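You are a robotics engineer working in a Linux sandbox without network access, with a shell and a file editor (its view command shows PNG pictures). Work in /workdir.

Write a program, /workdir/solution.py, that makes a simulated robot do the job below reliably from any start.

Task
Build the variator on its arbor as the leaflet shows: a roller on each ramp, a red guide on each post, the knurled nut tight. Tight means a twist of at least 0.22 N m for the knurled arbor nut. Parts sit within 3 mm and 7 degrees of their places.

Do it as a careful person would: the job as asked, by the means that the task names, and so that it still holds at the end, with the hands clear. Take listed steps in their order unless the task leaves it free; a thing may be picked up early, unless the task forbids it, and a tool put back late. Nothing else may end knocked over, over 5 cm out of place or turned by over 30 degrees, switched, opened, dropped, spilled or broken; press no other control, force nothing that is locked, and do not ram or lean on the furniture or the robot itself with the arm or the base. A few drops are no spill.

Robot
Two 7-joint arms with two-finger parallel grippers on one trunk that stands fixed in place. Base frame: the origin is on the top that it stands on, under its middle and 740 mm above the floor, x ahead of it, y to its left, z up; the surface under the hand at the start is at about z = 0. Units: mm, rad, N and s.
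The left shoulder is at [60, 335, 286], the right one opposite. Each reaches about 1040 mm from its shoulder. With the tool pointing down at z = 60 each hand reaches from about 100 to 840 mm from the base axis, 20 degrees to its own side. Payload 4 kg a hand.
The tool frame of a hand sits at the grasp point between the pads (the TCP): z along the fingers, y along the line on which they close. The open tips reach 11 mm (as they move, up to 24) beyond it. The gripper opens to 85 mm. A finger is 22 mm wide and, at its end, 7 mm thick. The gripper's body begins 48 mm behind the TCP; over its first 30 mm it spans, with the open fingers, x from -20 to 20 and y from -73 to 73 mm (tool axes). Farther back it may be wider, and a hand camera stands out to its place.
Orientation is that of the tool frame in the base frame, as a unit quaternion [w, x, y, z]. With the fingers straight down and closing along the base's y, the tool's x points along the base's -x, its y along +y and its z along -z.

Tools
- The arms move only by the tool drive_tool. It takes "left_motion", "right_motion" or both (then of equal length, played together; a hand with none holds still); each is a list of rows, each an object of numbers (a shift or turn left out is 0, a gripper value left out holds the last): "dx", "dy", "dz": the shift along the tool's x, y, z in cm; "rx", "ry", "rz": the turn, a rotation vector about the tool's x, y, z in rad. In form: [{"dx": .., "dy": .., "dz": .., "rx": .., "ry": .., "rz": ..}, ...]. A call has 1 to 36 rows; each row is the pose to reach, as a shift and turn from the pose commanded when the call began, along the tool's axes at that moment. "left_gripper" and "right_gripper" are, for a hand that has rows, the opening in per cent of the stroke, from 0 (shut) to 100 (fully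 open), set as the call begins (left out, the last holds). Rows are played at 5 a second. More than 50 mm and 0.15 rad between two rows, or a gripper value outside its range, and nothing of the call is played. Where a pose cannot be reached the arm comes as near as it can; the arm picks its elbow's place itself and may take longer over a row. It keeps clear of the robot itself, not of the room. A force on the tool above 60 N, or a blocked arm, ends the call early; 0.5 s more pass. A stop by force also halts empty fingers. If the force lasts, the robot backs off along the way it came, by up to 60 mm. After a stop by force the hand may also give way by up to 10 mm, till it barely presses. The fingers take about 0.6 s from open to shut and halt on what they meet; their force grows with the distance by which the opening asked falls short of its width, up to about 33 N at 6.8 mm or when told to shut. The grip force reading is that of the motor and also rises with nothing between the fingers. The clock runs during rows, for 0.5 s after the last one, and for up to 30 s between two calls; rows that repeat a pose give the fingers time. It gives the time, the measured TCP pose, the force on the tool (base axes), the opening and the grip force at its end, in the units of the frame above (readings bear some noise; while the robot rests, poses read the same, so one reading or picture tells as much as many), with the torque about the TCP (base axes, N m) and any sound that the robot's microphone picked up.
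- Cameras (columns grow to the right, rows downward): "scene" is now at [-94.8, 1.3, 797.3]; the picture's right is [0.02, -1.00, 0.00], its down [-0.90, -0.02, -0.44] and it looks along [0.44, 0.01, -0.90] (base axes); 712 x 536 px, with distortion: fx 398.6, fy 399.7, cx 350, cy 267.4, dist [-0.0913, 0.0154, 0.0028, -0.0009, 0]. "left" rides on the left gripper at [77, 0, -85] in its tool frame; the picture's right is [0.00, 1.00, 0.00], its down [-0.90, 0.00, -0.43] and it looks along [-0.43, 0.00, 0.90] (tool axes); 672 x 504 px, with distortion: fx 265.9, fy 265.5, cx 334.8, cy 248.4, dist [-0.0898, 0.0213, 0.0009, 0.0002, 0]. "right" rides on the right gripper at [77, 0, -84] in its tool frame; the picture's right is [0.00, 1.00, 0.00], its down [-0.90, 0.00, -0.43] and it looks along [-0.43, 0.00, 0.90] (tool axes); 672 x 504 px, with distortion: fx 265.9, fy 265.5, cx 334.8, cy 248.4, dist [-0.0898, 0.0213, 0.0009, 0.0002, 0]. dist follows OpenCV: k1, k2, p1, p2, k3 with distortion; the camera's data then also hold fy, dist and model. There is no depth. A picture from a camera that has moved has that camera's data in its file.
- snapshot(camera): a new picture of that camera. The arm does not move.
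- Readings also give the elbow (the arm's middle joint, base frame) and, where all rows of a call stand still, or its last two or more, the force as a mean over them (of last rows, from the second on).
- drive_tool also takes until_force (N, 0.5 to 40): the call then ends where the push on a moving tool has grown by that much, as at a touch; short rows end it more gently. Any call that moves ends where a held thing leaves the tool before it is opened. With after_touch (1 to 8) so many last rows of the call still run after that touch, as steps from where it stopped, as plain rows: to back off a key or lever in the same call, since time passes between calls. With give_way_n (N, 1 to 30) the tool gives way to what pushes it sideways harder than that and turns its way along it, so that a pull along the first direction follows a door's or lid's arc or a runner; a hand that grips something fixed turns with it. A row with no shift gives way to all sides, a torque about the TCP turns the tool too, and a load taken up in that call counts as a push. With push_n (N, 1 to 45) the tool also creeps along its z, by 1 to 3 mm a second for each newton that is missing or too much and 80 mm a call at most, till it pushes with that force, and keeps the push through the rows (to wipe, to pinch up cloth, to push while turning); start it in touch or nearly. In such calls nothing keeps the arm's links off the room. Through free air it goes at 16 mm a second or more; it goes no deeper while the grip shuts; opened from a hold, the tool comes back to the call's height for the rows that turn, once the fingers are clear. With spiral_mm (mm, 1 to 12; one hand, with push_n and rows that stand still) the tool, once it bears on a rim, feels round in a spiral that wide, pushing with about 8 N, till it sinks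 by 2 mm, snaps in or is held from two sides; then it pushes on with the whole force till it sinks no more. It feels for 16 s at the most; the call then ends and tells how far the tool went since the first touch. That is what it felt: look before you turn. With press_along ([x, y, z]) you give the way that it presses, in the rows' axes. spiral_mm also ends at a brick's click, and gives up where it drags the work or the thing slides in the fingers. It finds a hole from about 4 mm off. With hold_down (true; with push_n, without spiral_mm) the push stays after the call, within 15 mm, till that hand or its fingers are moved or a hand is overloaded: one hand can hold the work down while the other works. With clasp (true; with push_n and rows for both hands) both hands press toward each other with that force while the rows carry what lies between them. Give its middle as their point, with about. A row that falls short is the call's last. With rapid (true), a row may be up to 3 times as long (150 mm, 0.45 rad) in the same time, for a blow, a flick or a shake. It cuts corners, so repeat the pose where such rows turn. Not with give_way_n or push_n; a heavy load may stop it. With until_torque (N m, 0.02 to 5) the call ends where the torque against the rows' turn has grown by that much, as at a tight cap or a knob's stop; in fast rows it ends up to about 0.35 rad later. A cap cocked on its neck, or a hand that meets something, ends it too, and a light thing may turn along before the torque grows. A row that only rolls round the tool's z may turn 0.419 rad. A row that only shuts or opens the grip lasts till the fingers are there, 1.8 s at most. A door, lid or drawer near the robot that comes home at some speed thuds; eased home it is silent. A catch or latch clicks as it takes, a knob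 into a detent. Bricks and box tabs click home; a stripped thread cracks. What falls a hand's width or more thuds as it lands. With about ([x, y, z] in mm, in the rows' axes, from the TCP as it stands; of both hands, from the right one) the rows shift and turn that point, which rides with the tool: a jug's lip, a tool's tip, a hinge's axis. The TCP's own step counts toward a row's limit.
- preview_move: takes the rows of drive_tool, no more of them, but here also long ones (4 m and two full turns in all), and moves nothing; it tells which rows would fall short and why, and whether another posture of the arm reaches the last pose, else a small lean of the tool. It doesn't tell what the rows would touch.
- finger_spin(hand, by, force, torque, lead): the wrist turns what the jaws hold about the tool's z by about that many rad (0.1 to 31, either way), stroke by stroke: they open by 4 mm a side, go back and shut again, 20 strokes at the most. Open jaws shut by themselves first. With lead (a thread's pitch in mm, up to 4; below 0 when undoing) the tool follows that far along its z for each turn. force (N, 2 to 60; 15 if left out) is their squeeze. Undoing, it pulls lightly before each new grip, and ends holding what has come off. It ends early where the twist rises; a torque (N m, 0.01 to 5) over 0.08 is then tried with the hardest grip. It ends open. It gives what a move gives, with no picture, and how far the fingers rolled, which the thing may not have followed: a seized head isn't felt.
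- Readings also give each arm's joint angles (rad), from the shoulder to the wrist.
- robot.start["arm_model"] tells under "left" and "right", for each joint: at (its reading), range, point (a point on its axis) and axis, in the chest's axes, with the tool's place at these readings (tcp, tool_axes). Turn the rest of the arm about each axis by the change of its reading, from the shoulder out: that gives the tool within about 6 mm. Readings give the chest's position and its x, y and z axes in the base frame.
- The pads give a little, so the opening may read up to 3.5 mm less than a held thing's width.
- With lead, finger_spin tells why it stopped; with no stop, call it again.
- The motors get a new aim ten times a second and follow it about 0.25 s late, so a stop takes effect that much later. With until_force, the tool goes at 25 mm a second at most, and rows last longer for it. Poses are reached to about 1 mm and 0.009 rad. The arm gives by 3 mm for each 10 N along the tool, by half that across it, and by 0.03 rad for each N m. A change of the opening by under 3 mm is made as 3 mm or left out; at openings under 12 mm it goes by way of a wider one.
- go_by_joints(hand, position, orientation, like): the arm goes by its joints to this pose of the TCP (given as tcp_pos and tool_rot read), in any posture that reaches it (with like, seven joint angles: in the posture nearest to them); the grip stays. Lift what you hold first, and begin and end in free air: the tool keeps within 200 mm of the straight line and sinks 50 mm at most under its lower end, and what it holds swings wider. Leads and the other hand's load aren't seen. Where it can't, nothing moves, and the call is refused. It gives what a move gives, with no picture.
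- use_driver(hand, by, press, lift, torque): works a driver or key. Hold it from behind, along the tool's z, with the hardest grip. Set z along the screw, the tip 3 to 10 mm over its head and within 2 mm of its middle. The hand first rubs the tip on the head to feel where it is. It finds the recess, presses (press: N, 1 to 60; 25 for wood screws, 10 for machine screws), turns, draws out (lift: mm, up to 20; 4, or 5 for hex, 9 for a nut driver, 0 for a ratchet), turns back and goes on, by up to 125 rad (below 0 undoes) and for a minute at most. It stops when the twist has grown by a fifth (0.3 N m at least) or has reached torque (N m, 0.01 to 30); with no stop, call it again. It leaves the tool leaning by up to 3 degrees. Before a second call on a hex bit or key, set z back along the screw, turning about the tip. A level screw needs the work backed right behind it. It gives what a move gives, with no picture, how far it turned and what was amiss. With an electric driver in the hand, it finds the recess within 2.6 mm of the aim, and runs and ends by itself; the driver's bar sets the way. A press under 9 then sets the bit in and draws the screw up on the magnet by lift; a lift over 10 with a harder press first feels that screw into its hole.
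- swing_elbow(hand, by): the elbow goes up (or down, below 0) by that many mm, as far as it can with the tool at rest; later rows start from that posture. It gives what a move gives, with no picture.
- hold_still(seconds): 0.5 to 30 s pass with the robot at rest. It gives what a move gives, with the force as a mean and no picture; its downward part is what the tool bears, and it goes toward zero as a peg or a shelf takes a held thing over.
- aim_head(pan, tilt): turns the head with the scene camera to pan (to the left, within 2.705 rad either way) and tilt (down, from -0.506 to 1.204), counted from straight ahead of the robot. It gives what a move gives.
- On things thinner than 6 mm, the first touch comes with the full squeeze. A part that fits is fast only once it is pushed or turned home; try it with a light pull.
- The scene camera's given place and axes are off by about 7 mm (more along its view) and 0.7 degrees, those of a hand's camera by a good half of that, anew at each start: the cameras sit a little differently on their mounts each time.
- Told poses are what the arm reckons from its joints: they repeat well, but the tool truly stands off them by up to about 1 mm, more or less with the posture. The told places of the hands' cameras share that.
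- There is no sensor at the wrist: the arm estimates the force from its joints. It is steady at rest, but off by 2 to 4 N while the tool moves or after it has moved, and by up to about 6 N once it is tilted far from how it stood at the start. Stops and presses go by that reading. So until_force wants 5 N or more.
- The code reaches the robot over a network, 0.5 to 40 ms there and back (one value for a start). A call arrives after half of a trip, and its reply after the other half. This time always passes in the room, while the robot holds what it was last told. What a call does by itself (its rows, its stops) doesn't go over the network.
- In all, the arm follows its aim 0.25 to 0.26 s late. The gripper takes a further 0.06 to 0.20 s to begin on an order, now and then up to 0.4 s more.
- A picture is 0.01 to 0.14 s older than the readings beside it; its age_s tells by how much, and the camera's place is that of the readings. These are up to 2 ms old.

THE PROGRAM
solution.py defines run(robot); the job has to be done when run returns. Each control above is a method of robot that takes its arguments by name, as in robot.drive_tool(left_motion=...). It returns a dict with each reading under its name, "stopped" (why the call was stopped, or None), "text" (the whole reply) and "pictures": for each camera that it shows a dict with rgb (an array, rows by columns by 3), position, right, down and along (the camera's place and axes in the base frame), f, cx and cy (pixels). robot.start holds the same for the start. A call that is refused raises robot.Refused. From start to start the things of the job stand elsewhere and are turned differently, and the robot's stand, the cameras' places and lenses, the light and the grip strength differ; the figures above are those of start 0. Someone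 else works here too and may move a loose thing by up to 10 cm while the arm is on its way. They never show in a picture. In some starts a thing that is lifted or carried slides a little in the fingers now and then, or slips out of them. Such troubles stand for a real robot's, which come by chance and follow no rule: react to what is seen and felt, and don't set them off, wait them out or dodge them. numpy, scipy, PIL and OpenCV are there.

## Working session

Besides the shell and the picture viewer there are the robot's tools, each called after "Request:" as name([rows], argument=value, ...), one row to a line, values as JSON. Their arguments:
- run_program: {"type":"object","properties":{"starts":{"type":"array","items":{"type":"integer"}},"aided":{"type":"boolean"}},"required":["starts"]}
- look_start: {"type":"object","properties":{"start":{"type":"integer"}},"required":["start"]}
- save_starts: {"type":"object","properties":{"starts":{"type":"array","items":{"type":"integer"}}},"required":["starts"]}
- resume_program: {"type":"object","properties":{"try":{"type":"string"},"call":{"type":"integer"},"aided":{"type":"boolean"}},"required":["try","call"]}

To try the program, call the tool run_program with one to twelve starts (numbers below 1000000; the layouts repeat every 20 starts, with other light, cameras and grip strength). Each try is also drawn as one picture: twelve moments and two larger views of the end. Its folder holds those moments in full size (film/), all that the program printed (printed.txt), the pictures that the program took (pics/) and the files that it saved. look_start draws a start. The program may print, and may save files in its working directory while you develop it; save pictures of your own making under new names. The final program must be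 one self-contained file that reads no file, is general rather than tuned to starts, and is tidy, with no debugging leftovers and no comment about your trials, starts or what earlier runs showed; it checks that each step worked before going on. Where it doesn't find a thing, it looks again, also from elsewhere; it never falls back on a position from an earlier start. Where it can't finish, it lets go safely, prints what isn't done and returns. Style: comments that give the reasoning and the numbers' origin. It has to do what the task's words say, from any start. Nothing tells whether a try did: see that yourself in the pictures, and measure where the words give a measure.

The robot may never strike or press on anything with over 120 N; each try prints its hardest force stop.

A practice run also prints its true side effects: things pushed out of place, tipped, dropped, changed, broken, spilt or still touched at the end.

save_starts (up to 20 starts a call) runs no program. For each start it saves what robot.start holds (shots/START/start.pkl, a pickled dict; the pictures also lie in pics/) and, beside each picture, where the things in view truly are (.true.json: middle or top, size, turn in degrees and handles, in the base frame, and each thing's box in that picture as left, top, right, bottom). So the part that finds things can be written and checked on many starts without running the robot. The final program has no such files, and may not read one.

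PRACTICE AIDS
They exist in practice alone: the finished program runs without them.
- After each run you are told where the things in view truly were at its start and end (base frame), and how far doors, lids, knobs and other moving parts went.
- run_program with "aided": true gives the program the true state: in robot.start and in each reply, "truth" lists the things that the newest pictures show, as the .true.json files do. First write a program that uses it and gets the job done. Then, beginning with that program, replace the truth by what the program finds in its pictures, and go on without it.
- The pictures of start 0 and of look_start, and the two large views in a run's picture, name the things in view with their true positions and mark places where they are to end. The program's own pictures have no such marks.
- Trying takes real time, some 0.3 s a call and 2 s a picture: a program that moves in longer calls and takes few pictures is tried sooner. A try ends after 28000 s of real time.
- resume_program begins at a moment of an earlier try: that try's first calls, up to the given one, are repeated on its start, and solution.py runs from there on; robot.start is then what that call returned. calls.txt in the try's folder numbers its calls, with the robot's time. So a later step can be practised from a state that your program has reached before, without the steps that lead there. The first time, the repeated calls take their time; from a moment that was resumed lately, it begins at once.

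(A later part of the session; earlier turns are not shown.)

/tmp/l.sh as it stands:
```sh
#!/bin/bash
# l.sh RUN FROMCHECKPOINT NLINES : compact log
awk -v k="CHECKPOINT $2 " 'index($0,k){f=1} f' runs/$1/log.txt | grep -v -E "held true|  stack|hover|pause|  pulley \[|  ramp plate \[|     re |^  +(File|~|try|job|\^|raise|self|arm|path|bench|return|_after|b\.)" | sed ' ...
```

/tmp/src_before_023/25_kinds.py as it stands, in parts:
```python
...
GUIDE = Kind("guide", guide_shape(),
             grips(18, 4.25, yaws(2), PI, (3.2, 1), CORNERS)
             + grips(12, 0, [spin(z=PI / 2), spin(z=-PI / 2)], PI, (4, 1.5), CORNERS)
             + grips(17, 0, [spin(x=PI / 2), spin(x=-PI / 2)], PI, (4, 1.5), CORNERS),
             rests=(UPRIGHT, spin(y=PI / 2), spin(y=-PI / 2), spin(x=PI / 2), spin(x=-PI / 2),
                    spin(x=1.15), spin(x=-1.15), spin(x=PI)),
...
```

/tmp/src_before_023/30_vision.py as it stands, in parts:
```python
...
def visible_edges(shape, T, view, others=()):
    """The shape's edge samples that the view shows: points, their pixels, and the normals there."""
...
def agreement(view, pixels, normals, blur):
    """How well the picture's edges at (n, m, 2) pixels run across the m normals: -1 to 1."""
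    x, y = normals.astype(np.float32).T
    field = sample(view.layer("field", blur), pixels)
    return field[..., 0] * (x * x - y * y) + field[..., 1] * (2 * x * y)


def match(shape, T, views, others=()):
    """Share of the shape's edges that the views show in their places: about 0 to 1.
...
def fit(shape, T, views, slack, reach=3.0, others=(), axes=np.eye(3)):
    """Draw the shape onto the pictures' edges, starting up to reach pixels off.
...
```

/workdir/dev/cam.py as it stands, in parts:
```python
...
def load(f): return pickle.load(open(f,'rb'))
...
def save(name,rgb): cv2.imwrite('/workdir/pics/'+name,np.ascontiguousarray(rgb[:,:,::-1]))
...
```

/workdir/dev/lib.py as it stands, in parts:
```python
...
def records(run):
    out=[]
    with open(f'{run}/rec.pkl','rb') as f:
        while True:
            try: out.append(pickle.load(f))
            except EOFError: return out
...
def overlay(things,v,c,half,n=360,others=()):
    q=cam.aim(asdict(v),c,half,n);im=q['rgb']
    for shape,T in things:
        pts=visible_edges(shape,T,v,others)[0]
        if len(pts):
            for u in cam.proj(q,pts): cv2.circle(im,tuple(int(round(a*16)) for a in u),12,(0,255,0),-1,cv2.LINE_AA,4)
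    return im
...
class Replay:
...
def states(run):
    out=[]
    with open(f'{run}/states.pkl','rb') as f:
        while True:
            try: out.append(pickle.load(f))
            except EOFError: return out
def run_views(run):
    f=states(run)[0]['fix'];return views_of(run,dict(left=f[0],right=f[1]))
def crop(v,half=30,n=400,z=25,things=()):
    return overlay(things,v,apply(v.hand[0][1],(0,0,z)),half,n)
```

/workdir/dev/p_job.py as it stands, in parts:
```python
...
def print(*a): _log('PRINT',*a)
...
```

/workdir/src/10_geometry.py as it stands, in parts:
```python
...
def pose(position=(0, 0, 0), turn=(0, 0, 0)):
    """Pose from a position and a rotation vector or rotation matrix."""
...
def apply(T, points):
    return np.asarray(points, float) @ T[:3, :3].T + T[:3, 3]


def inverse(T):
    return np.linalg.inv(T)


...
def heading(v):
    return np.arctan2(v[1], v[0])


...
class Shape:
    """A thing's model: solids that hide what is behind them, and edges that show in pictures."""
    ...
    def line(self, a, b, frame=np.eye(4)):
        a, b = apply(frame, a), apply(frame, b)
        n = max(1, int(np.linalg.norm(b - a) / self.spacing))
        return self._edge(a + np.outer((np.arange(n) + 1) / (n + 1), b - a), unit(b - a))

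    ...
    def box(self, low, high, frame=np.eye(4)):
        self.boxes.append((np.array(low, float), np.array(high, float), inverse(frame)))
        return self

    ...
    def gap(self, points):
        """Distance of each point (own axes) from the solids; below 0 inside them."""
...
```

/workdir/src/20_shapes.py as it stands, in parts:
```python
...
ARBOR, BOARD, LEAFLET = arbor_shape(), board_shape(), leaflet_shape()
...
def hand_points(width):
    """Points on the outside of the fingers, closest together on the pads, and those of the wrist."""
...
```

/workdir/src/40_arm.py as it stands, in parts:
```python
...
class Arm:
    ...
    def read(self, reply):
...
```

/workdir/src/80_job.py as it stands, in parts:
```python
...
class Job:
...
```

Request:
run_program(starts=[4,6,7,10,12,13,17,19,15,5], aided=true)

```text
start 4: the program ran to its end; ended at 1027 s after 724 calls; force stops 0; side effects: none; picture: runs/023_start4/film.png
truly, at the start (base frame, mm): brass spacer middle [265.0, 230.0, 23.0], turned -90.0 degrees; drive boss middle [177.0, 141.0, 12.0], turned -90.0 degrees; variator pulley middle [395.0, 280.0, 33.0], turned -90.0 degrees; roller weight middle [255.0, -40.0, 21.0], turned -90.0 degrees; roller weight middle [255.0, -95.0, 21.0], turned -90.0 degrees; roller weight middle [255.0, -150.0, 21.0], turned -90.0 degrees; roller weight middle [310.0, -40.0, 21.0], turned -90.0 degrees; roller weight middle [310.0, -95.0, 21.0], turned -90.0 degrees; roller weight middle [310.0, -150.0, 21.0], turned -90.0 degrees; ramp plate middle [415.0, -80.0, 26.0], turned -90.0 degrees; slide guide middle [176.0, -204.0, 6.0], turned -146.0 degrees; slide guide middle [338.0, -181.0, 21.0], turned 78.0 degrees; slide guide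 middle [397.0, -200.0, 21.0], turned -77.0 degrees; arbor washer middle [435.0, -185.0, 22.0], turned -90.0 degrees; knurled arbor nut middle [264.0, 290.0, 20.0], turned -71.0 degrees; variator arbor middle [360.0, 90.0, 63.0], turned -90.0 degrees
truly, at the end (base frame, mm): variator pulley middle [361.0, 91.0, 77.0], turned -92.0 degrees; ramp plate middle [361.0, 91.0, 96.0], turned -92.0 degrees; slide guide middle [381.0, 124.0, 93.0], turned 58.0 degrees; slide guide middle [323.0, 93.0, 93.0], turned 178.0 degrees; slide guide middle [379.0, 57.0, 93.0], turned -62.0 degrees; knurled arbor nut middle [360.0, 91.0, 112.0], turned 130.0 degrees
calls 724 real 1495 s cpu 159 s

start 6: the program ran to its end; ended at 930 s after 720 calls; force stops 0; side effects: none; picture: runs/023_start6/film.png
truly, at the start (base frame, mm): brass spacer middle [265.0, 230.0, 23.0], turned -90.0 degrees; drive boss middle [271.0, 38.0, 29.0], turned -147.0 degrees; variator pulley middle [395.0, 280.0, 33.0], turned -90.0 degrees; roller weight middle [255.0, -40.0, 21.0], turned -90.0 degrees; roller weight middle [255.0, -95.0, 21.0], turned -90.0 degrees; roller weight middle [255.0, -150.0, 21.0], turned -90.0 degrees; roller weight middle [310.0, -40.0, 21.0], turned -90.0 degrees; roller weight middle [310.0, -95.0, 21.0], turned -90.0 degrees; roller weight middle [310.0, -150.0, 21.0], turned -90.0 degrees; ramp plate middle [415.0, -80.0, 26.0], turned -90.0 degrees; slide guide middle [223.0, -272.0, 9.0], turned 111.0 degrees; slide guide middle [337.0, -183.0, 21.0], turned -56.0 degrees; slide guide middle [382.0, -279.0, 9.0], turned -177.0 degrees; arbor washer middle [435.0, -185.0, 22.0], turned -90.0 degrees; knurled arbor nut middle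 [243.0, 390.0, 20.0], turned -109.0 degrees; variator leaflet middle [600.0, 90.0, 133.0], turned -90.0 degrees
truly, at the end (base frame, mm): variator pulley middle [361.0, 91.0, 77.0], turned -93.0 degrees; ramp plate middle [361.0, 90.0, 96.0], turned -92.0 degrees; slide guide middle [323.0, 92.0, 93.0], turned 178.0 degrees; slide guide middle [378.0, 57.0, 93.0], turned -64.0 degrees; slide guide middle [382.0, 123.0, 93.0], turned 57.0 degrees; arbor washer middle [361.0, 91.0, 103.0], turned -68.0 degrees; knurled arbor nut middle [360.0, 90.0, 112.0], turned 171.0 degrees
calls 720 real 1554 s cpu 142 s

start 7: the program ran to its end; ended at 723 s after 607 calls; force stops 0; side effects: va guide2 is still touched; picture: runs/023_start7/film.png
truly, at the start (base frame, mm): brass spacer middle [215.0, 180.0, 23.0], turned -90.0 degrees; drive boss middle [216.0, 129.0, 29.0], turned 54.0 degrees; variator pulley middle [345.0, 230.0, 33.0], turned -90.0 degrees; roller weight middle [205.0, -90.0, 21.0], turned -90.0 degrees; roller weight middle [205.0, -145.0, 21.0], turned -90.0 degrees; roller weight middle [205.0, -200.0, 21.0], turned -90.0 degrees; roller weight middle [260.0, -90.0, 21.0], turned -90.0 degrees; roller weight middle [260.0, -145.0, 21.0], turned -90.0 degrees; roller weight middle [260.0, -200.0, 21.0], turned -90.0 degrees; ramp plate middle [365.0, -130.0, 26.0], turned -90.0 degrees; slide guide middle [142.0, -290.0, 9.0], turned -102.0 degrees; slide guide middle [341.0, -297.0, 21.0], turned -20.0 degrees; slide guide middle [467.0, -226.0, 9.0], turned 80.0 degrees; arbor washer middle [385.0, -235.0, 22.0], turned -90.0 degrees; knurled arbor nut middle [173.0, 305.0, 20.0], turned -3.0 degrees; variator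 leaflet middle [563.0, 67.0, 133.0], turned -92.0 degrees
truly, at the end (base frame, mm): variator pulley middle [310.0, 40.0, 78.0], turned -92.0 degrees; ramp plate middle [310.0, 40.0, 96.0], turned -92.0 degrees; slide guide middle [328.0, 6.0, 94.0], turned -62.0 degrees; slide guide middle [330.0, 73.0, 94.0], turned 58.0 degrees; slide guide middle [229.0, -577.0, 264.0], turned 34.0 degrees; arbor washer middle [385.0, -235.0, 22.0], turned -90.0 degrees; knurled arbor nut middle [173.0, 305.0, 20.0], turned -3.0 degrees
calls 607 real 1229 s cpu 284 s

start 10: the program ran to its end; ended at 1093 s after 817 calls; force stops 0; side effects: none; picture: runs/023_start10/film.png
truly, at the start (base frame, mm): brass spacer middle [265.0, 230.0, 23.0], turned -90.0 degrees; drive boss middle [214.0, 210.0, 29.0], turned 36.0 degrees; variator pulley middle [395.0, 280.0, 33.0], turned -90.0 degrees; roller weight middle [255.0, -40.0, 21.0], turned -90.0 degrees; roller weight middle [255.0, -95.0, 21.0], turned -90.0 degrees; roller weight middle [255.0, -150.0, 21.0], turned -90.0 degrees; roller weight middle [310.0, -40.0, 21.0], turned -90.0 degrees; roller weight middle [310.0, -95.0, 21.0], turned -90.0 degrees; roller weight middle [310.0, -150.0, 21.0], turned -90.0 degrees; ramp plate middle [415.0, -80.0, 26.0], turned -90.0 degrees; slide guide middle [181.0, 14.0, 9.0], turned -38.0 degrees; slide guide middle [299.0, 0.0, 21.0], turned -143.0 degrees; slide guide middle [537.0, -217.0, 6.0], turned 31.0 degrees; arbor washer middle [435.0, -185.0, 22.0], turned -90.0 degrees; knurled arbor nut middle [179.0, 351.0, 8.0], turned 13.0 degrees; variator leaflet middle [609.0, 95.0, 133.0], turned -90.0 degrees
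truly, at the end (base frame, mm): variator pulley middle [360.0, 91.0, 77.0], turned -87.0 degrees; ramp plate middle [360.0, 91.0, 96.0], turned -88.0 degrees; slide guide middle [377.0, 124.0, 93.0], turned 62.0 degrees; slide guide middle [322.0, 89.0, 93.0], turned -178.0 degrees; slide guide middle [381.0, 58.0, 93.0], turned -57.0 degrees; knurled arbor nut middle [360.0, 90.0, 112.0], turned 44.0 degrees
calls 817 real 1655 s cpu 175 s

start 12: the program ran to its end; ended at 1360 s after 949 calls; force stops 0; side effects: none; picture: runs/023_start12/film.png
truly, at the start (base frame, mm): brass spacer middle [215.0, 180.0, 23.0], turned -90.0 degrees; drive boss middle [170.0, 372.0, 29.0], turned -89.0 degrees; variator pulley middle [345.0, 230.0, 33.0], turned -90.0 degrees; roller weight middle [205.0, -90.0, 21.0], turned -90.0 degrees; roller weight middle [205.0, -145.0, 21.0], turned -90.0 degrees; roller weight middle [205.0, -200.0, 21.0], turned -90.0 degrees; roller weight middle [260.0, -90.0, 21.0], turned -90.0 degrees; roller weight middle [260.0, -145.0, 21.0], turned -90.0 degrees; roller weight middle [260.0, -200.0, 21.0], turned -90.0 degrees; ramp plate middle [365.0, -130.0, 26.0], turned -90.0 degrees; slide guide middle [137.0, -272.0, 9.0], turned 48.0 degrees; slide guide middle [426.0, -259.0, 21.0], turned 107.0 degrees; slide guide middle [447.0, -229.0, 9.0], turned 178.0 degrees; arbor washer middle [385.0, -235.0, 22.0], turned -90.0 degrees; knurled arbor nut middle [150.0, 168.0, 14.0], turned 13.0 degrees; variator leaflet middle [553.0, 98.0, 133.0], turned -90.0 degrees
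truly, at the end (base frame, mm): variator pulley middle [310.0, 40.0, 77.0], turned -88.0 degrees; ramp plate middle [310.0, 40.0, 96.0], turned -89.0 degrees; slide guide middle [328.0, 74.0, 93.0], turned 62.0 degrees; slide guide middle [272.0, 39.0, 93.0], turned -179.0 degrees; slide guide middle [330.0, 7.0, 93.0], turned -58.0 degrees; knurled arbor nut middle [310.0, 40.0, 112.0], turned -63.0 degrees
calls 949 real 1878 s cpu 223 s

start 13: the program ran to its end; ended at 895 s after 644 calls; force stops 0; side effects: none; picture: runs/023_start13/film.png
truly, at the start (base frame, mm): brass spacer middle [215.0, 230.0, 23.0], turned -90.0 degrees; drive boss middle [114.0, 112.0, 17.0], turned 123.0 degrees; variator pulley middle [345.0, 280.0, 33.0], turned -90.0 degrees; roller weight middle [205.0, -40.0, 21.0], turned -90.0 degrees; roller weight middle [205.0, -95.0, 21.0], turned -90.0 degrees; roller weight middle [205.0, -150.0, 21.0], turned -90.0 degrees; roller weight middle [260.0, -40.0, 21.0], turned -90.0 degrees; roller weight middle [260.0, -95.0, 21.0], turned -90.0 degrees; roller weight middle [260.0, -150.0, 21.0], turned -90.0 degrees; ramp plate middle [365.0, -80.0, 26.0], turned -90.0 degrees; slide guide middle [118.0, -45.0, 9.0], turned -36.0 degrees; slide guide middle [252.0, -274.0, 9.0], turned 110.0 degrees; slide guide middle [402.0, -236.0, 21.0], turned 149.0 degrees; arbor washer middle [385.0, -185.0, 22.0], turned -90.0 degrees; knurled arbor nut middle [172.0, 146.0, 20.0], turned -60.0 degrees; variator leaflet middle [554.0, 33.0, 133.0], turned -90.0 degrees
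truly, at the end (base frame, mm): variator pulley middle [310.0, 91.0, 77.0], turned -89.0 degrees; ramp plate middle [310.0, 90.0, 96.0], turned -89.0 degrees; slide guide middle [329.0, 58.0, 93.0], turned -59.0 degrees; slide guide middle [272.0, 90.0, 93.0], turned -179.0 degrees; slide guide middle [328.0, 124.0, 93.0], turned 61.0 degrees; knurled arbor nut middle [310.0, 90.0, 112.0], turned -92.0 degrees
calls 644 real 1410 s cpu 137 s

start 17: the program ran to its end; ended at 957 s after 712 calls; force stops 0; side effects: none; picture: runs/023_start17/film.png
truly, at the start (base frame, mm): brass spacer middle [265.0, 230.0, 23.0], turned -90.0 degrees; drive boss middle [164.0, 114.0, 17.0], turned -46.0 degrees; variator pulley middle [395.0, 280.0, 33.0], turned -90.0 degrees; roller weight middle [255.0, -40.0, 21.0], turned -90.0 degrees; roller weight middle [255.0, -95.0, 21.0], turned -90.0 degrees; roller weight middle [255.0, -150.0, 21.0], turned -90.0 degrees; roller weight middle [310.0, -40.0, 21.0], turned -90.0 degrees; roller weight middle [310.0, -95.0, 21.0], turned -90.0 degrees; roller weight middle [310.0, -150.0, 21.0], turned -90.0 degrees; ramp plate middle [415.0, -80.0, 26.0], turned -90.0 degrees; slide guide middle [189.0, -215.0, 9.0], turned -52.0 degrees; slide guide middle [387.0, -178.0, 21.0], turned 166.0 degrees; slide guide middle [475.0, -212.0, 21.0], turned 140.0 degrees; arbor washer middle [435.0, -185.0, 22.0], turned -90.0 degrees; knurled arbor nut middle [200.0, 165.0, 14.0], turned 176.0 degrees; variator leaflet middle [608.0, 79.0, 133.0], turned -90.0 degrees
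truly, at the end (base frame, mm): variator pulley middle [360.0, 90.0, 77.0], turned -90.0 degrees; ramp plate middle [360.0, 91.0, 96.0], turned -91.0 degrees; slide guide middle [379.0, 124.0, 93.0], turned 58.0 degrees; slide guide middle [321.0, 91.0, 93.0], turned 180.0 degrees; slide guide middle [378.0, 58.0, 93.0], turned -61.0 degrees; knurled arbor nut middle [360.0, 90.0, 112.0], turned 105.0 degrees
calls 712 real 1556 s cpu 142 s

start 19: the program ran to its end; ended at 952 s after 701 calls; force stops 0; side effects: none; picture: runs/023_start19/film.png
truly, at the start (base frame, mm): brass spacer middle [265.0, 230.0, 23.0], turned -90.0 degrees; drive boss middle [191.0, 140.0, 17.0], turned 93.0 degrees; variator pulley middle [395.0, 280.0, 33.0], turned -90.0 degrees; roller weight middle [255.0, -40.0, 21.0], turned -90.0 degrees; roller weight middle [255.0, -95.0, 21.0], turned -90.0 degrees; roller weight middle [255.0, -150.0, 21.0], turned -90.0 degrees; roller weight middle [310.0, -40.0, 21.0], turned -90.0 degrees; roller weight middle [310.0, -95.0, 21.0], turned -90.0 degrees; roller weight middle [310.0, -150.0, 21.0], turned -90.0 degrees; ramp plate middle [415.0, -80.0, 26.0], turned -90.0 degrees; slide guide middle [284.0, -279.0, 9.0], turned -113.0 degrees; slide guide middle [367.0, -172.0, 21.0], turned 177.0 degrees; slide guide middle [360.0, -250.0, 21.0], turned -23.0 degrees; arbor washer middle [435.0, -185.0, 22.0], turned -90.0 degrees; knurled arbor nut middle [189.0, 382.0, 8.0], turned 129.0 degrees; variator leaflet middle [617.0, 80.0, 133.0], turned -91.0 degrees
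truly, at the end (base frame, mm): variator pulley middle [360.0, 91.0, 77.0], turned -89.0 degrees; ramp plate middle [360.0, 90.0, 96.0], turned -89.0 degrees; slide guide middle [380.0, 58.0, 93.0], turned -59.0 degrees; slide guide middle [323.0, 90.0, 93.0], turned -179.0 degrees; slide guide middle [379.0, 125.0, 93.0], turned 61.0 degrees; knurled arbor nut middle [360.0, 90.0, 112.0], turned 121.0 degrees
calls 701 real 1494 s cpu 139 s

start 15: the program ran to its end; ended at 886 s after 644 calls; force stops 0; side effects: none; picture: runs/023_start15/film.png
truly, at the start (base frame, mm): brass spacer middle [265.0, 280.0, 23.0], turned -90.0 degrees; drive boss middle [212.0, 227.0, 29.0], turned 94.0 degrees; variator pulley middle [395.0, 330.0, 33.0], turned -90.0 degrees; roller weight middle [255.0, 10.0, 21.0], turned -90.0 degrees; roller weight middle [255.0, -45.0, 21.0], turned -90.0 degrees; roller weight middle [255.0, -100.0, 21.0], turned -90.0 degrees; roller weight middle [310.0, 10.0, 21.0], turned -90.0 degrees; roller weight middle [310.0, -45.0, 21.0], turned -90.0 degrees; roller weight middle [310.0, -100.0, 21.0], turned -90.0 degrees; ramp plate middle [415.0, -30.0, 26.0], turned -90.0 degrees; slide guide middle [213.0, -6.0, 21.0], turned -144.0 degrees; slide guide middle [485.0, -220.0, 9.0], turned 83.0 degrees; slide guide middle [473.0, -116.0, 21.0], turned 142.0 degrees; arbor washer middle [435.0, -135.0, 22.0], turned -90.0 degrees; knurled arbor nut middle [281.0, 469.0, 20.0], turned 113.0 degrees; variator leaflet middle [605.0, 145.0, 133.0], turned -91.0 degrees
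truly, at the end (base frame, mm): variator pulley middle [360.0, 139.0, 77.0], turned -90.0 degrees; ramp plate middle [360.0, 140.0, 96.0], turned -90.0 degrees; slide guide middle [379.0, 106.0, 93.0], turned -61.0 degrees; slide guide middle [323.0, 140.0, 93.0], turned 180.0 degrees; slide guide middle [380.0, 172.0, 93.0], turned 60.0 degrees; arbor washer middle [360.0, 139.0, 103.0], turned -69.0 degrees; knurled arbor nut middle [360.0, 140.0, 112.0], turned 23.0 degrees
calls 644 real 1396 s cpu 134 s

start 5: the program ran to its end; ended at 990 s after 737 calls; force stops 0; side effects: none; picture: runs/023_start5/film.png
truly, at the start (base frame, mm): brass spacer middle [265.0, 230.0, 23.0], turned -90.0 degrees; drive boss middle [237.0, 335.0, 29.0], turned 71.0 degrees; variator pulley middle [395.0, 280.0, 33.0], turned -90.0 degrees; roller weight middle [255.0, -40.0, 21.0], turned -90.0 degrees; roller weight middle [255.0, -95.0, 21.0], turned -90.0 degrees; roller weight middle [255.0, -150.0, 21.0], turned -90.0 degrees; roller weight middle [310.0, -40.0, 21.0], turned -90.0 degrees; roller weight middle [310.0, -95.0, 21.0], turned -90.0 degrees; roller weight middle [310.0, -150.0, 21.0], turned -90.0 degrees; ramp plate middle [415.0, -80.0, 26.0], turned -90.0 degrees; slide guide middle [195.0, -266.0, 9.0], turned 120.0 degrees; slide guide middle [362.0, -272.0, 9.0], turned -89.0 degrees; slide guide middle [296.0, -243.0, 21.0], turned -34.0 degrees; arbor washer middle [435.0, -185.0, 22.0], turned -90.0 degrees; knurled arbor nut middle [192.0, 225.0, 8.0], turned -58.0 degrees; variator leaflet middle [619.0, 121.0, 133.0], turned -91.0 degrees
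truly, at the end (base frame, mm): variator pulley middle [360.0, 90.0, 77.0], turned -89.0 degrees; ramp plate middle [360.0, 90.0, 96.0], turned -89.0 degrees; slide guide middle [323.0, 89.0, 93.0], turned -179.0 degrees; slide guide middle [378.0, 123.0, 93.0], turned 61.0 degrees; slide guide middle [381.0, 57.0, 93.0], turned -60.0 degrees; arbor washer middle [361.0, 90.0, 103.0], turned -54.0 degrees; knurled arbor nut middle [360.0, 91.0, 112.0], turned -109.0 degrees
calls 737 real 1543 s cpu 167 s
```

```bash
cd /workdir && for s in 4 6 10 12 13 17 19 15 5; do echo "== $s"; grep -E "PRINT|twist|REFUSED|Traceback|square" runs/023_start$s/log.txt | sed 's/  */ /g' | cut -c1-150; done; echo; /tmp/l.sh 023_start7 12 60 180
```

```text
== 4
[702 999s] stop: finger_spin the twist at the wrist rose to the torque asked for
[702 999s] spin [360.62 91.25 110.36] [-0.7 -0.4 -0.5] 48.7 {'stopped': 'the twist at the wrist rose to the torque asked for', 'fingers rolled': 2.723
[711 1012s] twist 0.47 idle 0.01 [0. 0.35 0.43 0.5 ]
[724 1027s] PRINT The variator is built and its nut is tight.
== 6
[108 149s] PRINT the spacer has slipped out of the fingers
[660 859s] stop: finger_spin the twist at the wrist rose to the torque asked for
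[660 859s] spin [360.23 90.1 113.56] [-1. -2.3 1.7] 50.3 {'stopped': 'the twist at the wrist rose to the torque asked for', 'fingers rolled': 0.035, '
[707 916s] twist 0.42 idle -0.08 [ 0. 0.34 0.26 0.33 0.4 0.36 0.46 0.37 0.43 0.26 0.38 0.2 0.2 0.26 0.17 0.15 -0.05 0.11 0.12 0.01 -0.04 -0.01 0.22 0.
[720 930s] PRINT The variator is built and its nut is tight.
== 10
[137 182s] PRINT the spacer has slid in the fingers
[437 475s] PRINT no way was found to move the roller; dragging it
[542 593s] PRINT the guide has slid in the fingers
[784 1051s] stop: finger_spin the twist at the wrist rose to the torque asked for
[784 1051s] spin [360.33 90.97 112.69] [0. 0.6 1.1] 50.3 {'stopped': 'the twist at the wrist rose to the torque asked for', 'fingers rolled': 0.035, '
[803 1077s] twist 0.48 idle 0.05 [ 0. 0.03 0.03 0.11 0.1 0.04 0.04 -0.03 0.3 0.39 0.46 0.39 0.57]
[817 1093s] PRINT The variator is built and its nut is tight.
== 12
[483 566s] PRINT the fingers met something beside the guide
[499 597s] PRINT no clear way for the right arm
[519 628s] PRINT the fingers met something beside the guide
[543 673s] PRINT the fingers met something beside the guide
[572 724s] PRINT the guide has slid in the fingers
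[605 781s] PRINT the guide has slid in the fingers
[812 1029s] square up -4.5
[922 1325s] stop: finger_spin the twist at the wrist rose to the torque asked for
[922 1325s] spin [310.33 41.16 114.71] [ 0.6 -0.8 1.2] 50.4 {'stopped': 'the twist at the wrist rose to the torque asked for', 'fingers rolled': 0.192
[936 1346s] twist 0.49 idle 0.12 [0. 0.22 0.38 0.49 0.34 0.37 0.48 0.5 ]
[949 1360s] PRINT The variator is built and its nut is tight.
== 13
[617 859s] stop: finger_spin the twist at the wrist rose to the torque asked for
[617 859s] spin [311.11 91.4 111.98] [-0.3 1.1 1.1] 50.4 {'stopped': 'the twist at the wrist rose to the torque asked for', 'fingers rolled': 0.192, '
[631 881s] twist 0.47 idle 0.12 [0. 0.19 0.21 0.38 0.14 0.2 0.44 0.5 ]
[644 895s] PRINT The variator is built and its nut is tight.
== 17
[652 886s] stop: finger_spin the twist at the wrist rose to the torque asked for
[652 886s] spin [359.64 90.32 114.27] [ 0.9 -1. 0.6] 50.3 {'stopped': 'the twist at the wrist rose to the torque asked for', 'fingers rolled': 0.367, 
[698 940s] twist 0.41 idle -0.05 [ 0. 0.16 0.09 -0.12 -0.06 0.1 0.16 0.23 0.3 0.27 0.45 0.36 0.36 0.37 0.36 0.23 0.3 0.09 0.04 0.05 0.08 0.1 -0.04 0.1
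[712 957s] PRINT The variator is built and its nut is tight.
== 19
[658 897s] stop: finger_spin the twist at the wrist rose to the torque asked for
[658 897s] spin [359.83 90.7 114.1 ] [-0.2 1.8 -0.5] 50.5 {'stopped': 'the twist at the wrist rose to the torque asked for', 'fingers rolled': 0.035, 
[687 935s] twist 0.48 idle 0.08 [ 0. 0.27 0.13 0.22 0.26 0.34 0.28 0.23 -0.02 0. -0.08 -0.01 -0.09 -0.06 0.13 0.27 0.37 0.42 0.42 0.39 0.34 0.5 0.46]
[701 952s] PRINT The variator is built and its nut is tight.
== 15
[612 845s] stop: finger_spin the twist at the wrist rose to the torque asked for
[612 845s] spin [359.57 140.32 116.31] [0.7 0.8 1.4] 49.1 {'stopped': 'the twist at the wrist rose to the torque asked for', 'fingers rolled': 0.035, 
[631 872s] twist 0.47 idle 0.08 [0. 0.23 0.29 0.24 0.37 0.38 0.24 0.22 0.24 0.42 0.33 0.49 0.45]
[644 886s] PRINT The variator is built and its nut is tight.
== 5
[380 414s] PRINT The roller is not where it was; looking round there.
[620 677s] square up 4.1
[703 952s] stop: finger_spin the twist at the wrist rose to the torque asked for
[703 952s] spin [360. 90.15 114.02] [ 1.5 -0.4 -0.7] 50.5 {'stopped': 'the twist at the wrist rose to the torque asked for', 'fingers rolled': 1.379, 
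[724 976s] twist 0.46 idle -0.15 [0. 0.18 0.27 0.36 0.28 0.22 0.19 0.24 0.02 0.14 0.37 0.32 0.37 0.4 0.42 0.49]
[737 990s] PRINT The variator is built and its nut is tight.

[576 619s] CHECKPOINT 12 missing [] cpu 127
[585 628s] FOUND guide [ 466.48 -225.36 9. ] tilt 90 yaw -99.0 m 0.66 true-est [ 0.52 -0.64 -0. ] tilt 90 yaw 80.0
[585 628s] plan right cost 15.4 span 12 stage rise 0.0 lean 0.26 [-4. 0. 21.2]
[595 664s] grip [ 0.23 -0.3 0.46] width 11.9 12 [-0.6 0.6 3.5]
[601 674s] alt 0.01 [ 1.71 -0. 0.76] [ 0.01 -57.01 0.05]
[601 674s] alt -0.01 [ 1.93 0.01 -2.46] [ 0.02 59.54 -0.04]
[601 674s] load -0.03 [ 1.71 -0. 0.76] [ 0.01 -57.01 0.05] w 11.9
[601 674s] PRINT the guide has slid in the fingers
[604 684s] alt 0.13 [ 1.9 0. -5. ] [ 0. -58.23 0.01]
[604 684s] load 0.07 [ 1.9 0. -5. ] [ 0. -58.23 0.01] w 11.9
[604 684s] PRINT the guide has slid in the fingers
[604 684s] PRINT no way was found to move the guide
[604 684s] PRINT no way was found to move the guide
[604 684s] PRINT no way was found to move the guide
[604 684s] PRINT no way was found to move the guide
[604 684s] PRINT no way was found to move the guide
[604 684s] PRINT no way was found to move the guide
[604 684s] PRINT no way was found to move the guide
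[604 684s] PRINT no way was found to move the guide
[604 684s] PRINT no way was found to move the guide
[604 684s] PRINT no way was found to move the guide
[604 684s] PRINT no way was found to move the guide
[604 684s] PRINT no way was found to move the guide
[604 684s] PRINT no way was found to move the guide
[604 684s] PRINT no way was found to move the guide
[604 684s] PRINT no way was found to move the guide
[604 684s] PRINT no way was found to move the guide
[604 684s] PRINT no way was found to move the guide
[604 684s] PRINT no way was found to move the guide
[607 723s] PRINT Not fitted: guide, washer, nut
```

```bash
cd /workdir && grep -A14 "^\[585 " runs/023_start7/log.txt | cut -c1-200; cat > /tmp/pp.py <<'EOF'
# pp.py RUN half calls...: crops round the TCP
exec(open('/workdir/dev/lib.py').read())
V=run_views('runs/'+sys.argv[1]);h=float(sys.argv[2])
ns=[max(k for k in V if k<=int(a)) for a in sys.argv[3:]];print(ns)
ims=[crop(V[n],h,380) if h else cv2.resize(V[n].rgb,(506,380)) for n in ns]
while len(ims)%3 and len(ims)>3: ims.append(ims[0]*0)
cam.save('a.png',np.vstack([np.hstack(ims[i:i+3]) for i in range(0,len(ims),3)]))
EOF
python /tmp/pp.py 023_start7 32 595 601 604
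```

```text
[585 628s] FOUND guide [ 466.48 -225.36    9.  ] tilt 90 yaw -99.0 m 0.66 true-est [ 0.52 -0.64 -0.  ] tilt 90 yaw 80.0
[585 628s]   plan right cost 15.4 span 12 stage rise 0.0 lean 0.26 [-4.   0.  21.2]
[592 660s]   hover [-0.82 -0.48  0.  ] score 0.56
[595 664s]   grip [ 0.23 -0.3   0.46] width 11.9 12 [-0.6  0.6  3.5]
[596 666s]      held true-est [ 0.46 -0.91  0.16] tilt 90 yaw 80.0 est tilt 90
[601 674s]      alt 0.01 [ 1.71 -0.    0.76] [  0.01 -57.01   0.05]
[601 674s]      alt -0.01 [ 1.93  0.01 -2.46] [ 0.02 59.54 -0.04]
[601 674s]   load -0.03 [ 1.71 -0.    0.76] [  0.01 -57.01   0.05] w 11.9
[601 674s]      held true-est [ 1.09 -0.14  0.03] tilt 15 yaw -180.0 est tilt 15
[601 674s] PRINT the guide has slid in the fingers
[604 684s]      alt 0.13 [ 1.9  0.  -5. ] [  0.   -58.23   0.01]
[604 684s]   load 0.07 [ 1.9  0.  -5. ] [  0.   -58.23   0.01] w 11.9
[604 684s]      held true-est [-0.64 -0.4  -0.58] tilt 57 yaw 158.0 est tilt 90
[604 684s] PRINT the guide has slid in the fingers
[604 684s] PRINT no way was found to move the guide
[604 684s] PRINT no way was found to move the guide
[592, 601, 604]
```

View /workdir/pics/a.png

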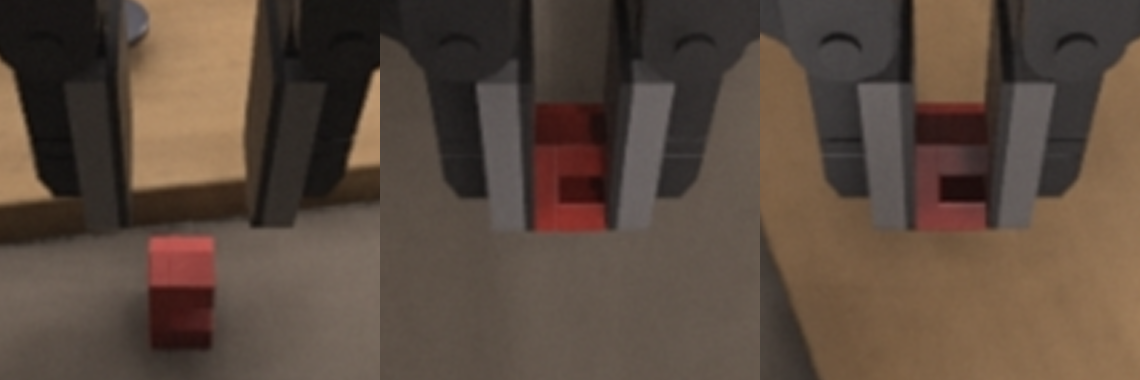

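```bash
cd /workdir && cat > /tmp/t12.py <<'EOF'
exec(open('/workdir/dev/lib.py').read())
run='runs/023_start7';V=run_views(run)
_truth=lambda *a:'';_held=_found=_nut=_after=lambda *a:None
st=[s for s in states(run)][-1]
# rebuild the grip
R=records(run)
def tcp(n,h='right'):
    r=R[n][2];w,*q=r[h+'_tool_rot'];return pose(r[h+'_tcp_pos'],Rotation.from_quat([*q,w]).as_matrix())
P=st['parts'][12][0];print(P)
P=fit(GUIDE.shape,P,[V[n] for n in V if 576<n<=592],(2,2,0,0,0,.1));print(P)
g=inverse(P)@tcp(595);g=g
ims=[]
for n in (601,604):
    v=V[n];T=v.hand[0][1]@inverse(g);ax=v.hand[0][1][:3,:3]
    print(inverse(g)[:3,3],match(GUIDE.shape,T,[v]))
    ims.append(crop(v,20,400,things=[(GUIDE.shape,T)]))
    T=fit(GUIDE.shape,T,[v],(0.4, 0.25, 0.25, 0.004, 0.01, 0.01),3,axes=ax)
    _,px,nm=visible_edges(GUIDE.shape,T,v);f=agreement(v,px[None],nm,0)[0]
    print(match(GUIDE.shape,T,[v]),len(px),nm.T*f@nm,nm.T@nm)
    ims.append(crop(v,20,400,things=[(GUIDE.shape,T)]))
cam.save('a.png',np.hstack(ims))
EOF
python /tmp/t12.py
```

```text
[[   0.18   -0.      0.98  466.29]
 [   0.98    0.     -0.18 -225.69]
 [  -0.      1.      0.      9.  ]
 [   0.      0.      0.      1.  ]]
[[   0.19   -0.      0.98  466.4 ]
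 [   0.98    0.     -0.19 -225.6 ]
 [  -0.      1.      0.      9.  ]
 [   0.      0.      0.      1.  ]]
[-3.55 -0.74 21.53] 0.3744061952947571
0.4627573684912978 65 [[ 9.21 -0.05]
 [-0.05 32.64]] [[13.   -0.08]
 [-0.08 52.  ]]
[-3.55 -0.74 21.53] 0.4725545403530919
0.49929369834740556 64 [[ 9.04 -0.02]
 [-0.02 43.86]] [[13.   -0.02]
 [-0.02 51.  ]]
```

View /workdir/pics/a.png

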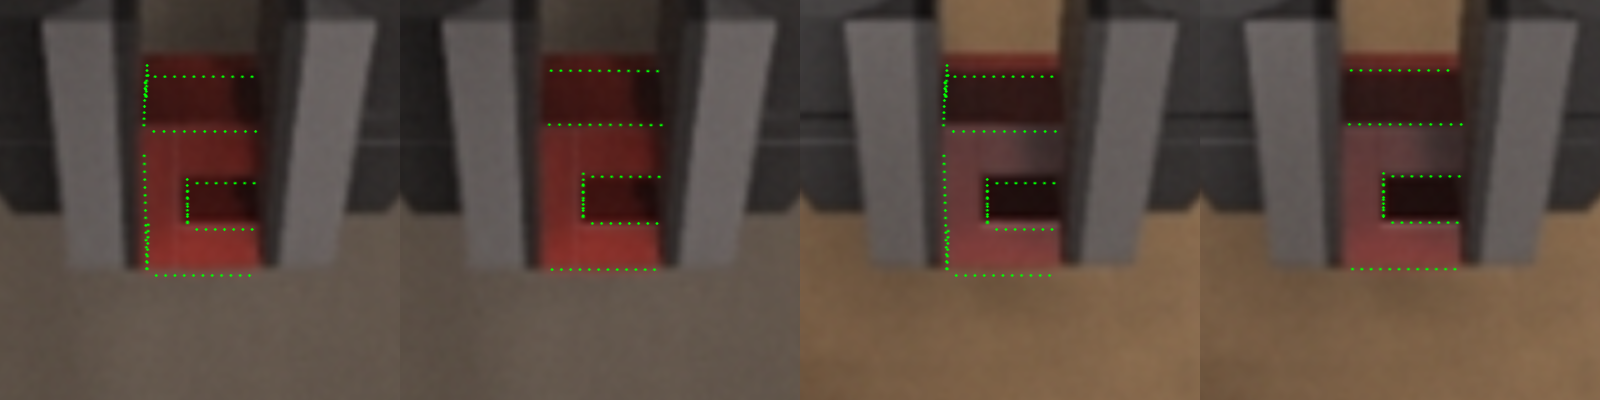

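```bash
cd /workdir && cat > /tmp/dump.py <<'EOF'
# replays a run and keeps what check_load was given
exec(open('/workdir/dev/lib.py').read())
_truth=lambda *a:'';_held=_found=_nut=_after=_checkpoint=lambda *a:None;_restore=lambda j:False
_log=lambda *a:None
_p=print
def print(*a): pass
out=[];orig=Job.check_load
def hook(self,arm,view):
    out.append(dict(run=name,n=R.n,kind=arm.load.kind.name,tcp=arm.tcp,grip=arm.grip,span=arm.span,width=arm.width,pic=R.R[R.n][2]['pictures'][arm.name],fix=arm.fix,truth=R.R[R.n][2].get('truth')))
    return orig(self,arm,view)
Job.check_load=hook
for name in sys.argv[1:]:
    R=Replay('runs/'+name);out.clear()
    try: run(R)
    except End: _p('end at',R.n,len(R.R))
    pickle.dump(out,open(f'/tmp/loads_{name}.pkl','wb'));_p(name,len(out),flush=True)
EOF
cp -r src /tmp/src_023; sed -i "s#exec(open('/workdir/dev/lib.py').read())#exec(open('/workdir/dev/lib.py').read().replace('/workdir/src/','/tmp/src_023/'))#" /tmp/dump.py
(OMP_NUM_THREADS=1 nohup python /tmp/dump.py 023_start{7,12,10,4,6} > /tmp/d1.txt 2>&1 &); (OMP_NUM_THREADS=1 nohup python /tmp/dump.py 023_start{13,17,19,15,5} > /tmp/d2.txt 2>&1 &)
awk 'index($0,"CHECKPOINT 10 "){f=1} f' runs/023_start12/log.txt | grep -v -E "  stack|pause|  pulley \[|  ramp plate \[|     re " | sed 's/  */ /g' | cut -c1-150 | head -64
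```

```text
[462 528s] CHECKPOINT 10 missing [] cpu 107
[473 542s] FOUND guide [ 137.17 -271.85 8.5 ] tilt 180 yaw 48.9 m 0.57 true-est [-0.17 -0.15 0.5 ] tilt 180 yaw 48.0
[473 542s] plan left cost 30.4 span 18 stage rise 0.0 lean 0.26 [-1.1 0. 19.99]
[480 562s] hover [0.13 0.13 0. ] score 0.57
[483 566s] PRINT the fingers met something beside the guide
[497 586s] FOUND guide [ 137.29 -271.74 8.5 ] tilt 180 yaw 48.4 m 0.59 true-est [-0.29 -0.26 0.5 ] tilt 180 yaw 48.0
[497 586s] plan right cost 33.6 span 12 stage rise 0.0 lean 0.79 [-0. -0. 23.7]
[499 597s] PRINT no clear way for the right arm
[509 604s] FOUND guide [ 136.92 -271.91 8.5 ] tilt 180 yaw 48.3 m 0.56 true-est [ 0.08 -0.09 0.5 ] tilt 180 yaw 48.0
[509 604s] plan left cost 33.3 span 18 stage rise 0.0 lean 0.26 [-1.1 0. 19.99]
[516 624s] hover [0.21 0.46 0. ] score 0.54
[519 628s] PRINT the fingers met something beside the guide
[533 648s] FOUND guide [ 137.33 -271.51 8.5 ] tilt 180 yaw 48.8 m 0.58 true-est [-0.33 -0.49 0.5 ] tilt 180 yaw 48.0
[533 648s] plan left cost 36.4 span 18 stage rise 0.0 lean 0.26 [-1.1 0. 19.99]
[540 669s] hover [-0.26 -0.4 0. ] score 0.56
[543 673s] PRINT the fingers met something beside the guide
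[557 692s] FOUND guide [ 137.22 -271.71 8.5 ] tilt 180 yaw 48.6 m 0.58 true-est [-0.22 -0.29 0.5 ] tilt 180 yaw 48.0
[557 692s] plan left cost 39.4 span 18 stage rise 0.0 lean 0.26 [-1.1 0. 19.99]
[564 714s] hover [-0.01 -0.06 0. ] score 0.53
[568 720s] grip [ 1.05 0.7 -0.02] width 18.1 18 [-3.1 -2. 4.1]
[569 722s] held true-est [-2.15 -0.57 -0.82] tilt 180 yaw 48.0 est tilt 180
[572 724s] alt 0.59 [-1.55 0. -1.42] [ 0.06 -17.05 0.01]
[572 724s] load 0.45 [-1.55 0. -1.42] [ 0.06 -17.05 0.01] w 18.1
[572 724s] held true-est [-2.21 -0.07 -1.19] tilt 180 yaw 22.0 est tilt 180
[572 724s] PRINT the guide has slid in the fingers
[575 732s] load 0.60 [ 0.06 -0.05 0.04] [ 0.07 0.07 -0.12] w 18.1
[575 732s] held true-est [-0.65 0.05 0.62] tilt 171 yaw 0.0 est tilt 180
[575 732s] put stage [ 324. -225. 20.5] rise 0.0 lean 0.09
[578 737s] down False [ 0.06 -0.37 0.21] [-2. -1.8 2.4]
[590 745s] FOUND guide [ 326.03 -225.57 20.5 ] tilt 180 yaw 0.8 m 0.67 true-est [-1.03 0.57 0.5 ] tilt 180 yaw 0.0
[590 745s] plan right cost 22.1 span 12 stage rise 0.0 lean 0.79 [ 0. -0. 23.7]
[598 769s] hover [-0.6 -0.36 0. ] score 0.64
[601 774s] grip [-0.02 0.48 -0.06] width 12.0 12 [-1.3 0.8 0. ]
[602 777s] held true-est [ 1.17 -0.01 0.05] tilt 180 yaw 1.0 est tilt 180
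[605 781s] alt 0.18 [-0.99 -0. 5.56] [ 0.01 26.4 -0.04]
[605 781s] alt 0.35 [1.01 0.02 2.44] [-0. 26.06 0.03]
[605 781s] load 0.25 [1.01 0.02 2.44] [-0. 26.06 0.03] w 12.0
[605 781s] held true-est [ 0.59 0.26 -0.64] tilt 90 yaw 23.0 est tilt 90
[605 781s] PRINT the guide has slid in the fingers
[608 788s] load 0.18 [-0.26 -0. -0.03] [-0.01 -0.11 0.15] w 12.0
[608 788s] held true-est [-0.59 0.04 -2.67] tilt 105 yaw 23.0 est tilt 90
[608 788s] put stage [405. 342. 21.] rise 0.0 lean 0.53
[611 792s] down False [ 0.05 0.08 -1.33] [-0.1 0. 2. ]
[623 801s] FOUND guide [406.51 338.95 21. ] tilt 90 yaw 23.6 m 0.63 true-est [ 0.49 0.05 -0. ] tilt 90 yaw 23.0
[623 801s] plan left cost 10.5 span 12 stage rise 0.0 lean 0.79 [ 0. 0. 23.7]
[631 819s] hover [-0.3 0.49 0. ] score 0.74
[634 823s] grip [-0.35 0.04 0.14] width 12.0 12 [-0.3 -1. 0.1]
[635 825s] held true-est [-0.56 0.1 -0.11] tilt 90 yaw 23.0 est tilt 90
[640 835s] alt 0.48 [ 1.72 -0.15 0.87] [ 0.02 24.09 -0.25]
[640 835s] load 0.45 [-0.06 -0.13 -0.04] [-0.01 -0.15 -0.23] w 12.0
[640 835s] held true-est [-0.08 -0.14 0.79] tilt 0 yaw 135.0 est tilt 0
[640 835s] put stage [ 324. -225. 20.5] rise 0.0 lean 0.79
[643 839s] down False [ 0.47 0.19 -0.67] [-0.8 -1.2 2.8]
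[655 848s] FOUND guide [ 324.14 -225.38 20.5 ] tilt 0 yaw 134.6 m 0.71 true-est [-0.14 0.38 0.5 ] tilt 0 yaw 135.0
[655 848s] plan left cost 0.9 span 18 seat rise 0.0 lean 0.00 [ 0. -0. 26.14]
[659 852s] hover [-0.13 0.22 0. ] score 0.64
[662 856s] grip [-0.71 0.06 0.36] width 18.1 18 [-1.5 -0.5 0.2]
[663 858s] held true-est [0.28 0.38 0.6 ] tilt 0 yaw 136.0 est tilt 0
[666 861s] load 0.71 [ 0.46 -0.11 0.18] [ 0.07 -0.17 -0.08] w 18.1
[666 861s] held true-est [ 0.26 -0.28 0.9 ] tilt 0 yaw 65.0 est tilt 0
[666 861s] turn 0.0
[666 861s] put seat [326.74 74.61 94.25] rise 0.75 lean 0.00
[669 866s] down False [ 0.37 -0.37 -0.43] [-0.2 -1.9 1.6]
[681 875s] turn -0.6
```

```bash
cd /workdir && cat /tmp/j.py; python /tmp/j.py 023_start12 left 478 484 | cut -c1-260;  python /tmp/j.py 023_start12 left 516 520 | cut -c1-260; python /tmp/j.py 023_start12 left 564 569 | cut -c1-260
```

```text
exec(open('/workdir/dev/lib.py').read())
R=records('runs/'+sys.argv[1]);h=sys.argv[2];a,b=int(sys.argv[3]),int(sys.argv[4])
for i in range(a,min(b+1,len(R))):
    n,k,r=R[i]
    if n=='snapshot': continue
    if n=='preview_move': print(i,n,r.get('text','')[:260].replace('\n',' ')); continue
    print(i,n[:5],len(k.get(h+'_motion',[])),r.get(h+'_tcp_pos'),r.get(h+'_joint angles'),'el',r.get(h+'_elbow'),r.get(h+'_force'),r.get(h+'_width'),str(r.get('stopped'))[:60])
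478 drive 17 [140.7, -266.6, 59.8] [1.363, 0.845, 0.07, 1.443, -0.401, 0.742, -1.894] el [129.9, 22.9, 565.0] [-0.3, 0.6, -0.7] 24.9 None
479 preview_move every row is in reach
481 drive 4 [141.4, -267.0, 51.6] [1.36, 0.859, 0.065, 1.447, -0.405, 0.726, -1.885] el [132.0, 20.1, 560.9] [-2.2, -0.9, -0.4] 24.9 None
482 drive 7 [141.8, -267.1, 31.1] [1.36, 0.894, 0.059, 1.449, -0.412, 0.691, -1.874] el [134.0, 10.0, 548.8] [-1.1, 3.2, 7.0] 24.3 None
483 drive 1 [142.0, -267.2, 30.9] [1.353, 0.89, 0.054, 1.463, -0.417, 0.672, -1.868] el [135.9, 12.0, 549.9] [-0.2, 2.8, 10.4] 24.9 None
484 drive 1 [141.3, -267.1, 30.8] [1.356, 0.89, 0.054, 1.463, -0.419, 0.672, -1.868] el [135.0, 11.9, 550.1] [-2.3, 1.4, -0.7] 27.6 None
517 drive 4 [141.4, -266.8, 52.0] [1.33, 0.86, 0.01, 1.436, -0.339, 0.726, -1.927] el [142.1, 21.0, 559.9] [-2.4, -0.4, -0.8] 24.9 None
518 drive 7 [142.1, -267.9, 30.9] [1.316, 0.897, -0.005, 1.443, -0.349, 0.682, -1.899] el [148.1, 12.9, 547.7] [-1.5, 3.3, 4.5] 24.3 None
519 drive 1 [141.9, -267.8, 30.7] [1.323, 0.895, 0.0, 1.449, -0.347, 0.675, -1.902] el [146.0, 13.0, 548.9] [-1.9, 2.2, 7.5] 24.9 None
520 drive 1 [141.1, -267.5, 30.5] [1.325, 0.894, 0.0, 1.452, -0.347, 0.672, -1.902] el [145.2, 12.8, 549.1] [-3.7, 1.1, -1.4] 27.2 None
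565 drive 4 [140.9, -267.2, 51.5] [1.307, 0.862, -0.023, 1.44, -0.312, 0.714, -1.944] el [147.9, 23.0, 559.9] [-1.2, 0.1, 0.4] 24.9 None
566 drive 6 [140.5, -267.5, 29.2] [1.304, 0.899, -0.031, 1.45, -0.321, 0.667, -1.927] el [152.0, 14.0, 547.9] [-3.3, -1.9, 4.0] 24.3 None
567 drive 1 [140.4, -267.5, 28.9] [1.314, 0.899, -0.023, 1.447, -0.314, 0.67, -1.934] el [149.1, 13.1, 547.9] [-5.0, -2.4, 6.5] 24.3 None
568 drive 1 [142.4, -266.4, 27.5] [1.314, 0.901, -0.019, 1.445, -0.314, 0.672, -1.937] el [149.1, 12.2, 546.9] [-3.1, -2.0, 4.1] 18.1 None
569 drive 8 [142.1, -267.1, 57.1] [1.321, 0.853, -0.005, 1.429, -0.307, 0.735, -1.957] el [143.0, 23.9, 562.0] [-1.3, -2.1, -2.2] 18.1 None
```

```bash
cd /workdir && cat > /tmp/t13.py <<'EOF'
exec(open('/workdir/dev/lib.py').read())
run='runs/023_start12';V=run_views(run);st=states(run)[10]
B=st['board'];print(B[:3,3],heading(B[:3,0]))
ims=[]
edge=Shape(2.0).line((-147,-350,12),(-147,-250,12)).line((-147,-350,0),(-147,-250,0)).line((-147,-350,12),(-50,-350,12)).box((0,0,-9),(1,1,-8))
for n in [k for k in V if 466<k<=480][-3:]:
    ims.append(overlay([(edge,B)],V[n],np.array([145,-275,12.]),55,500))
cam.save('a.png',np.hstack(ims))
R=records(run)
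for n in (482,566):
    r=R[n][2];w,*q=r['left_tool_rot'];T=pose(r['left_tcp_pos'],Rotation.from_quat([*q,w]).as_matrix())
    P=apply(inverse(B)@T,hand_points(25));g=BOARD.gap(P);print(T,g.min(),P[g.argmin()],hand_points(25)[g.argmin()])
    P=apply(T,hand_points(25));print('foot',(np.hypot(*(P[:,:2]-(60,-335)).T)).min(), P[np.hypot(*(P[:,:2]-(60,-335)).T).argmin()])
EOF
python /tmp/t13.py
```

```text
[310.58  40.19   0.  ] 0.0010989569598010682
[[   0.63    0.75   -0.17  141.8 ]
 [   0.73   -0.66   -0.19 -267.1 ]
 [  -0.25   -0.     -0.97   31.1 ]
 [   0.      0.      0.      1.  ]] 2.0332680249862847 [-149.03 -321.33   11.02] [ 7.5  24.5  18.77]
foot 85.49133896887776 [ 122.23 -276.38  117.  ]
[[   0.64    0.75   -0.17  140.5 ]
 [   0.72   -0.66   -0.2  -267.5 ]
 [  -0.26    0.     -0.96   29.2 ]
 [   0.      0.      0.      1.  ]] 3.0181849836669628 [-149.87 -321.28   12.94] [ 7.5  24.5  14.83]
foot 85.07929777977104 [ 121.25 -275.95  115.26]
```

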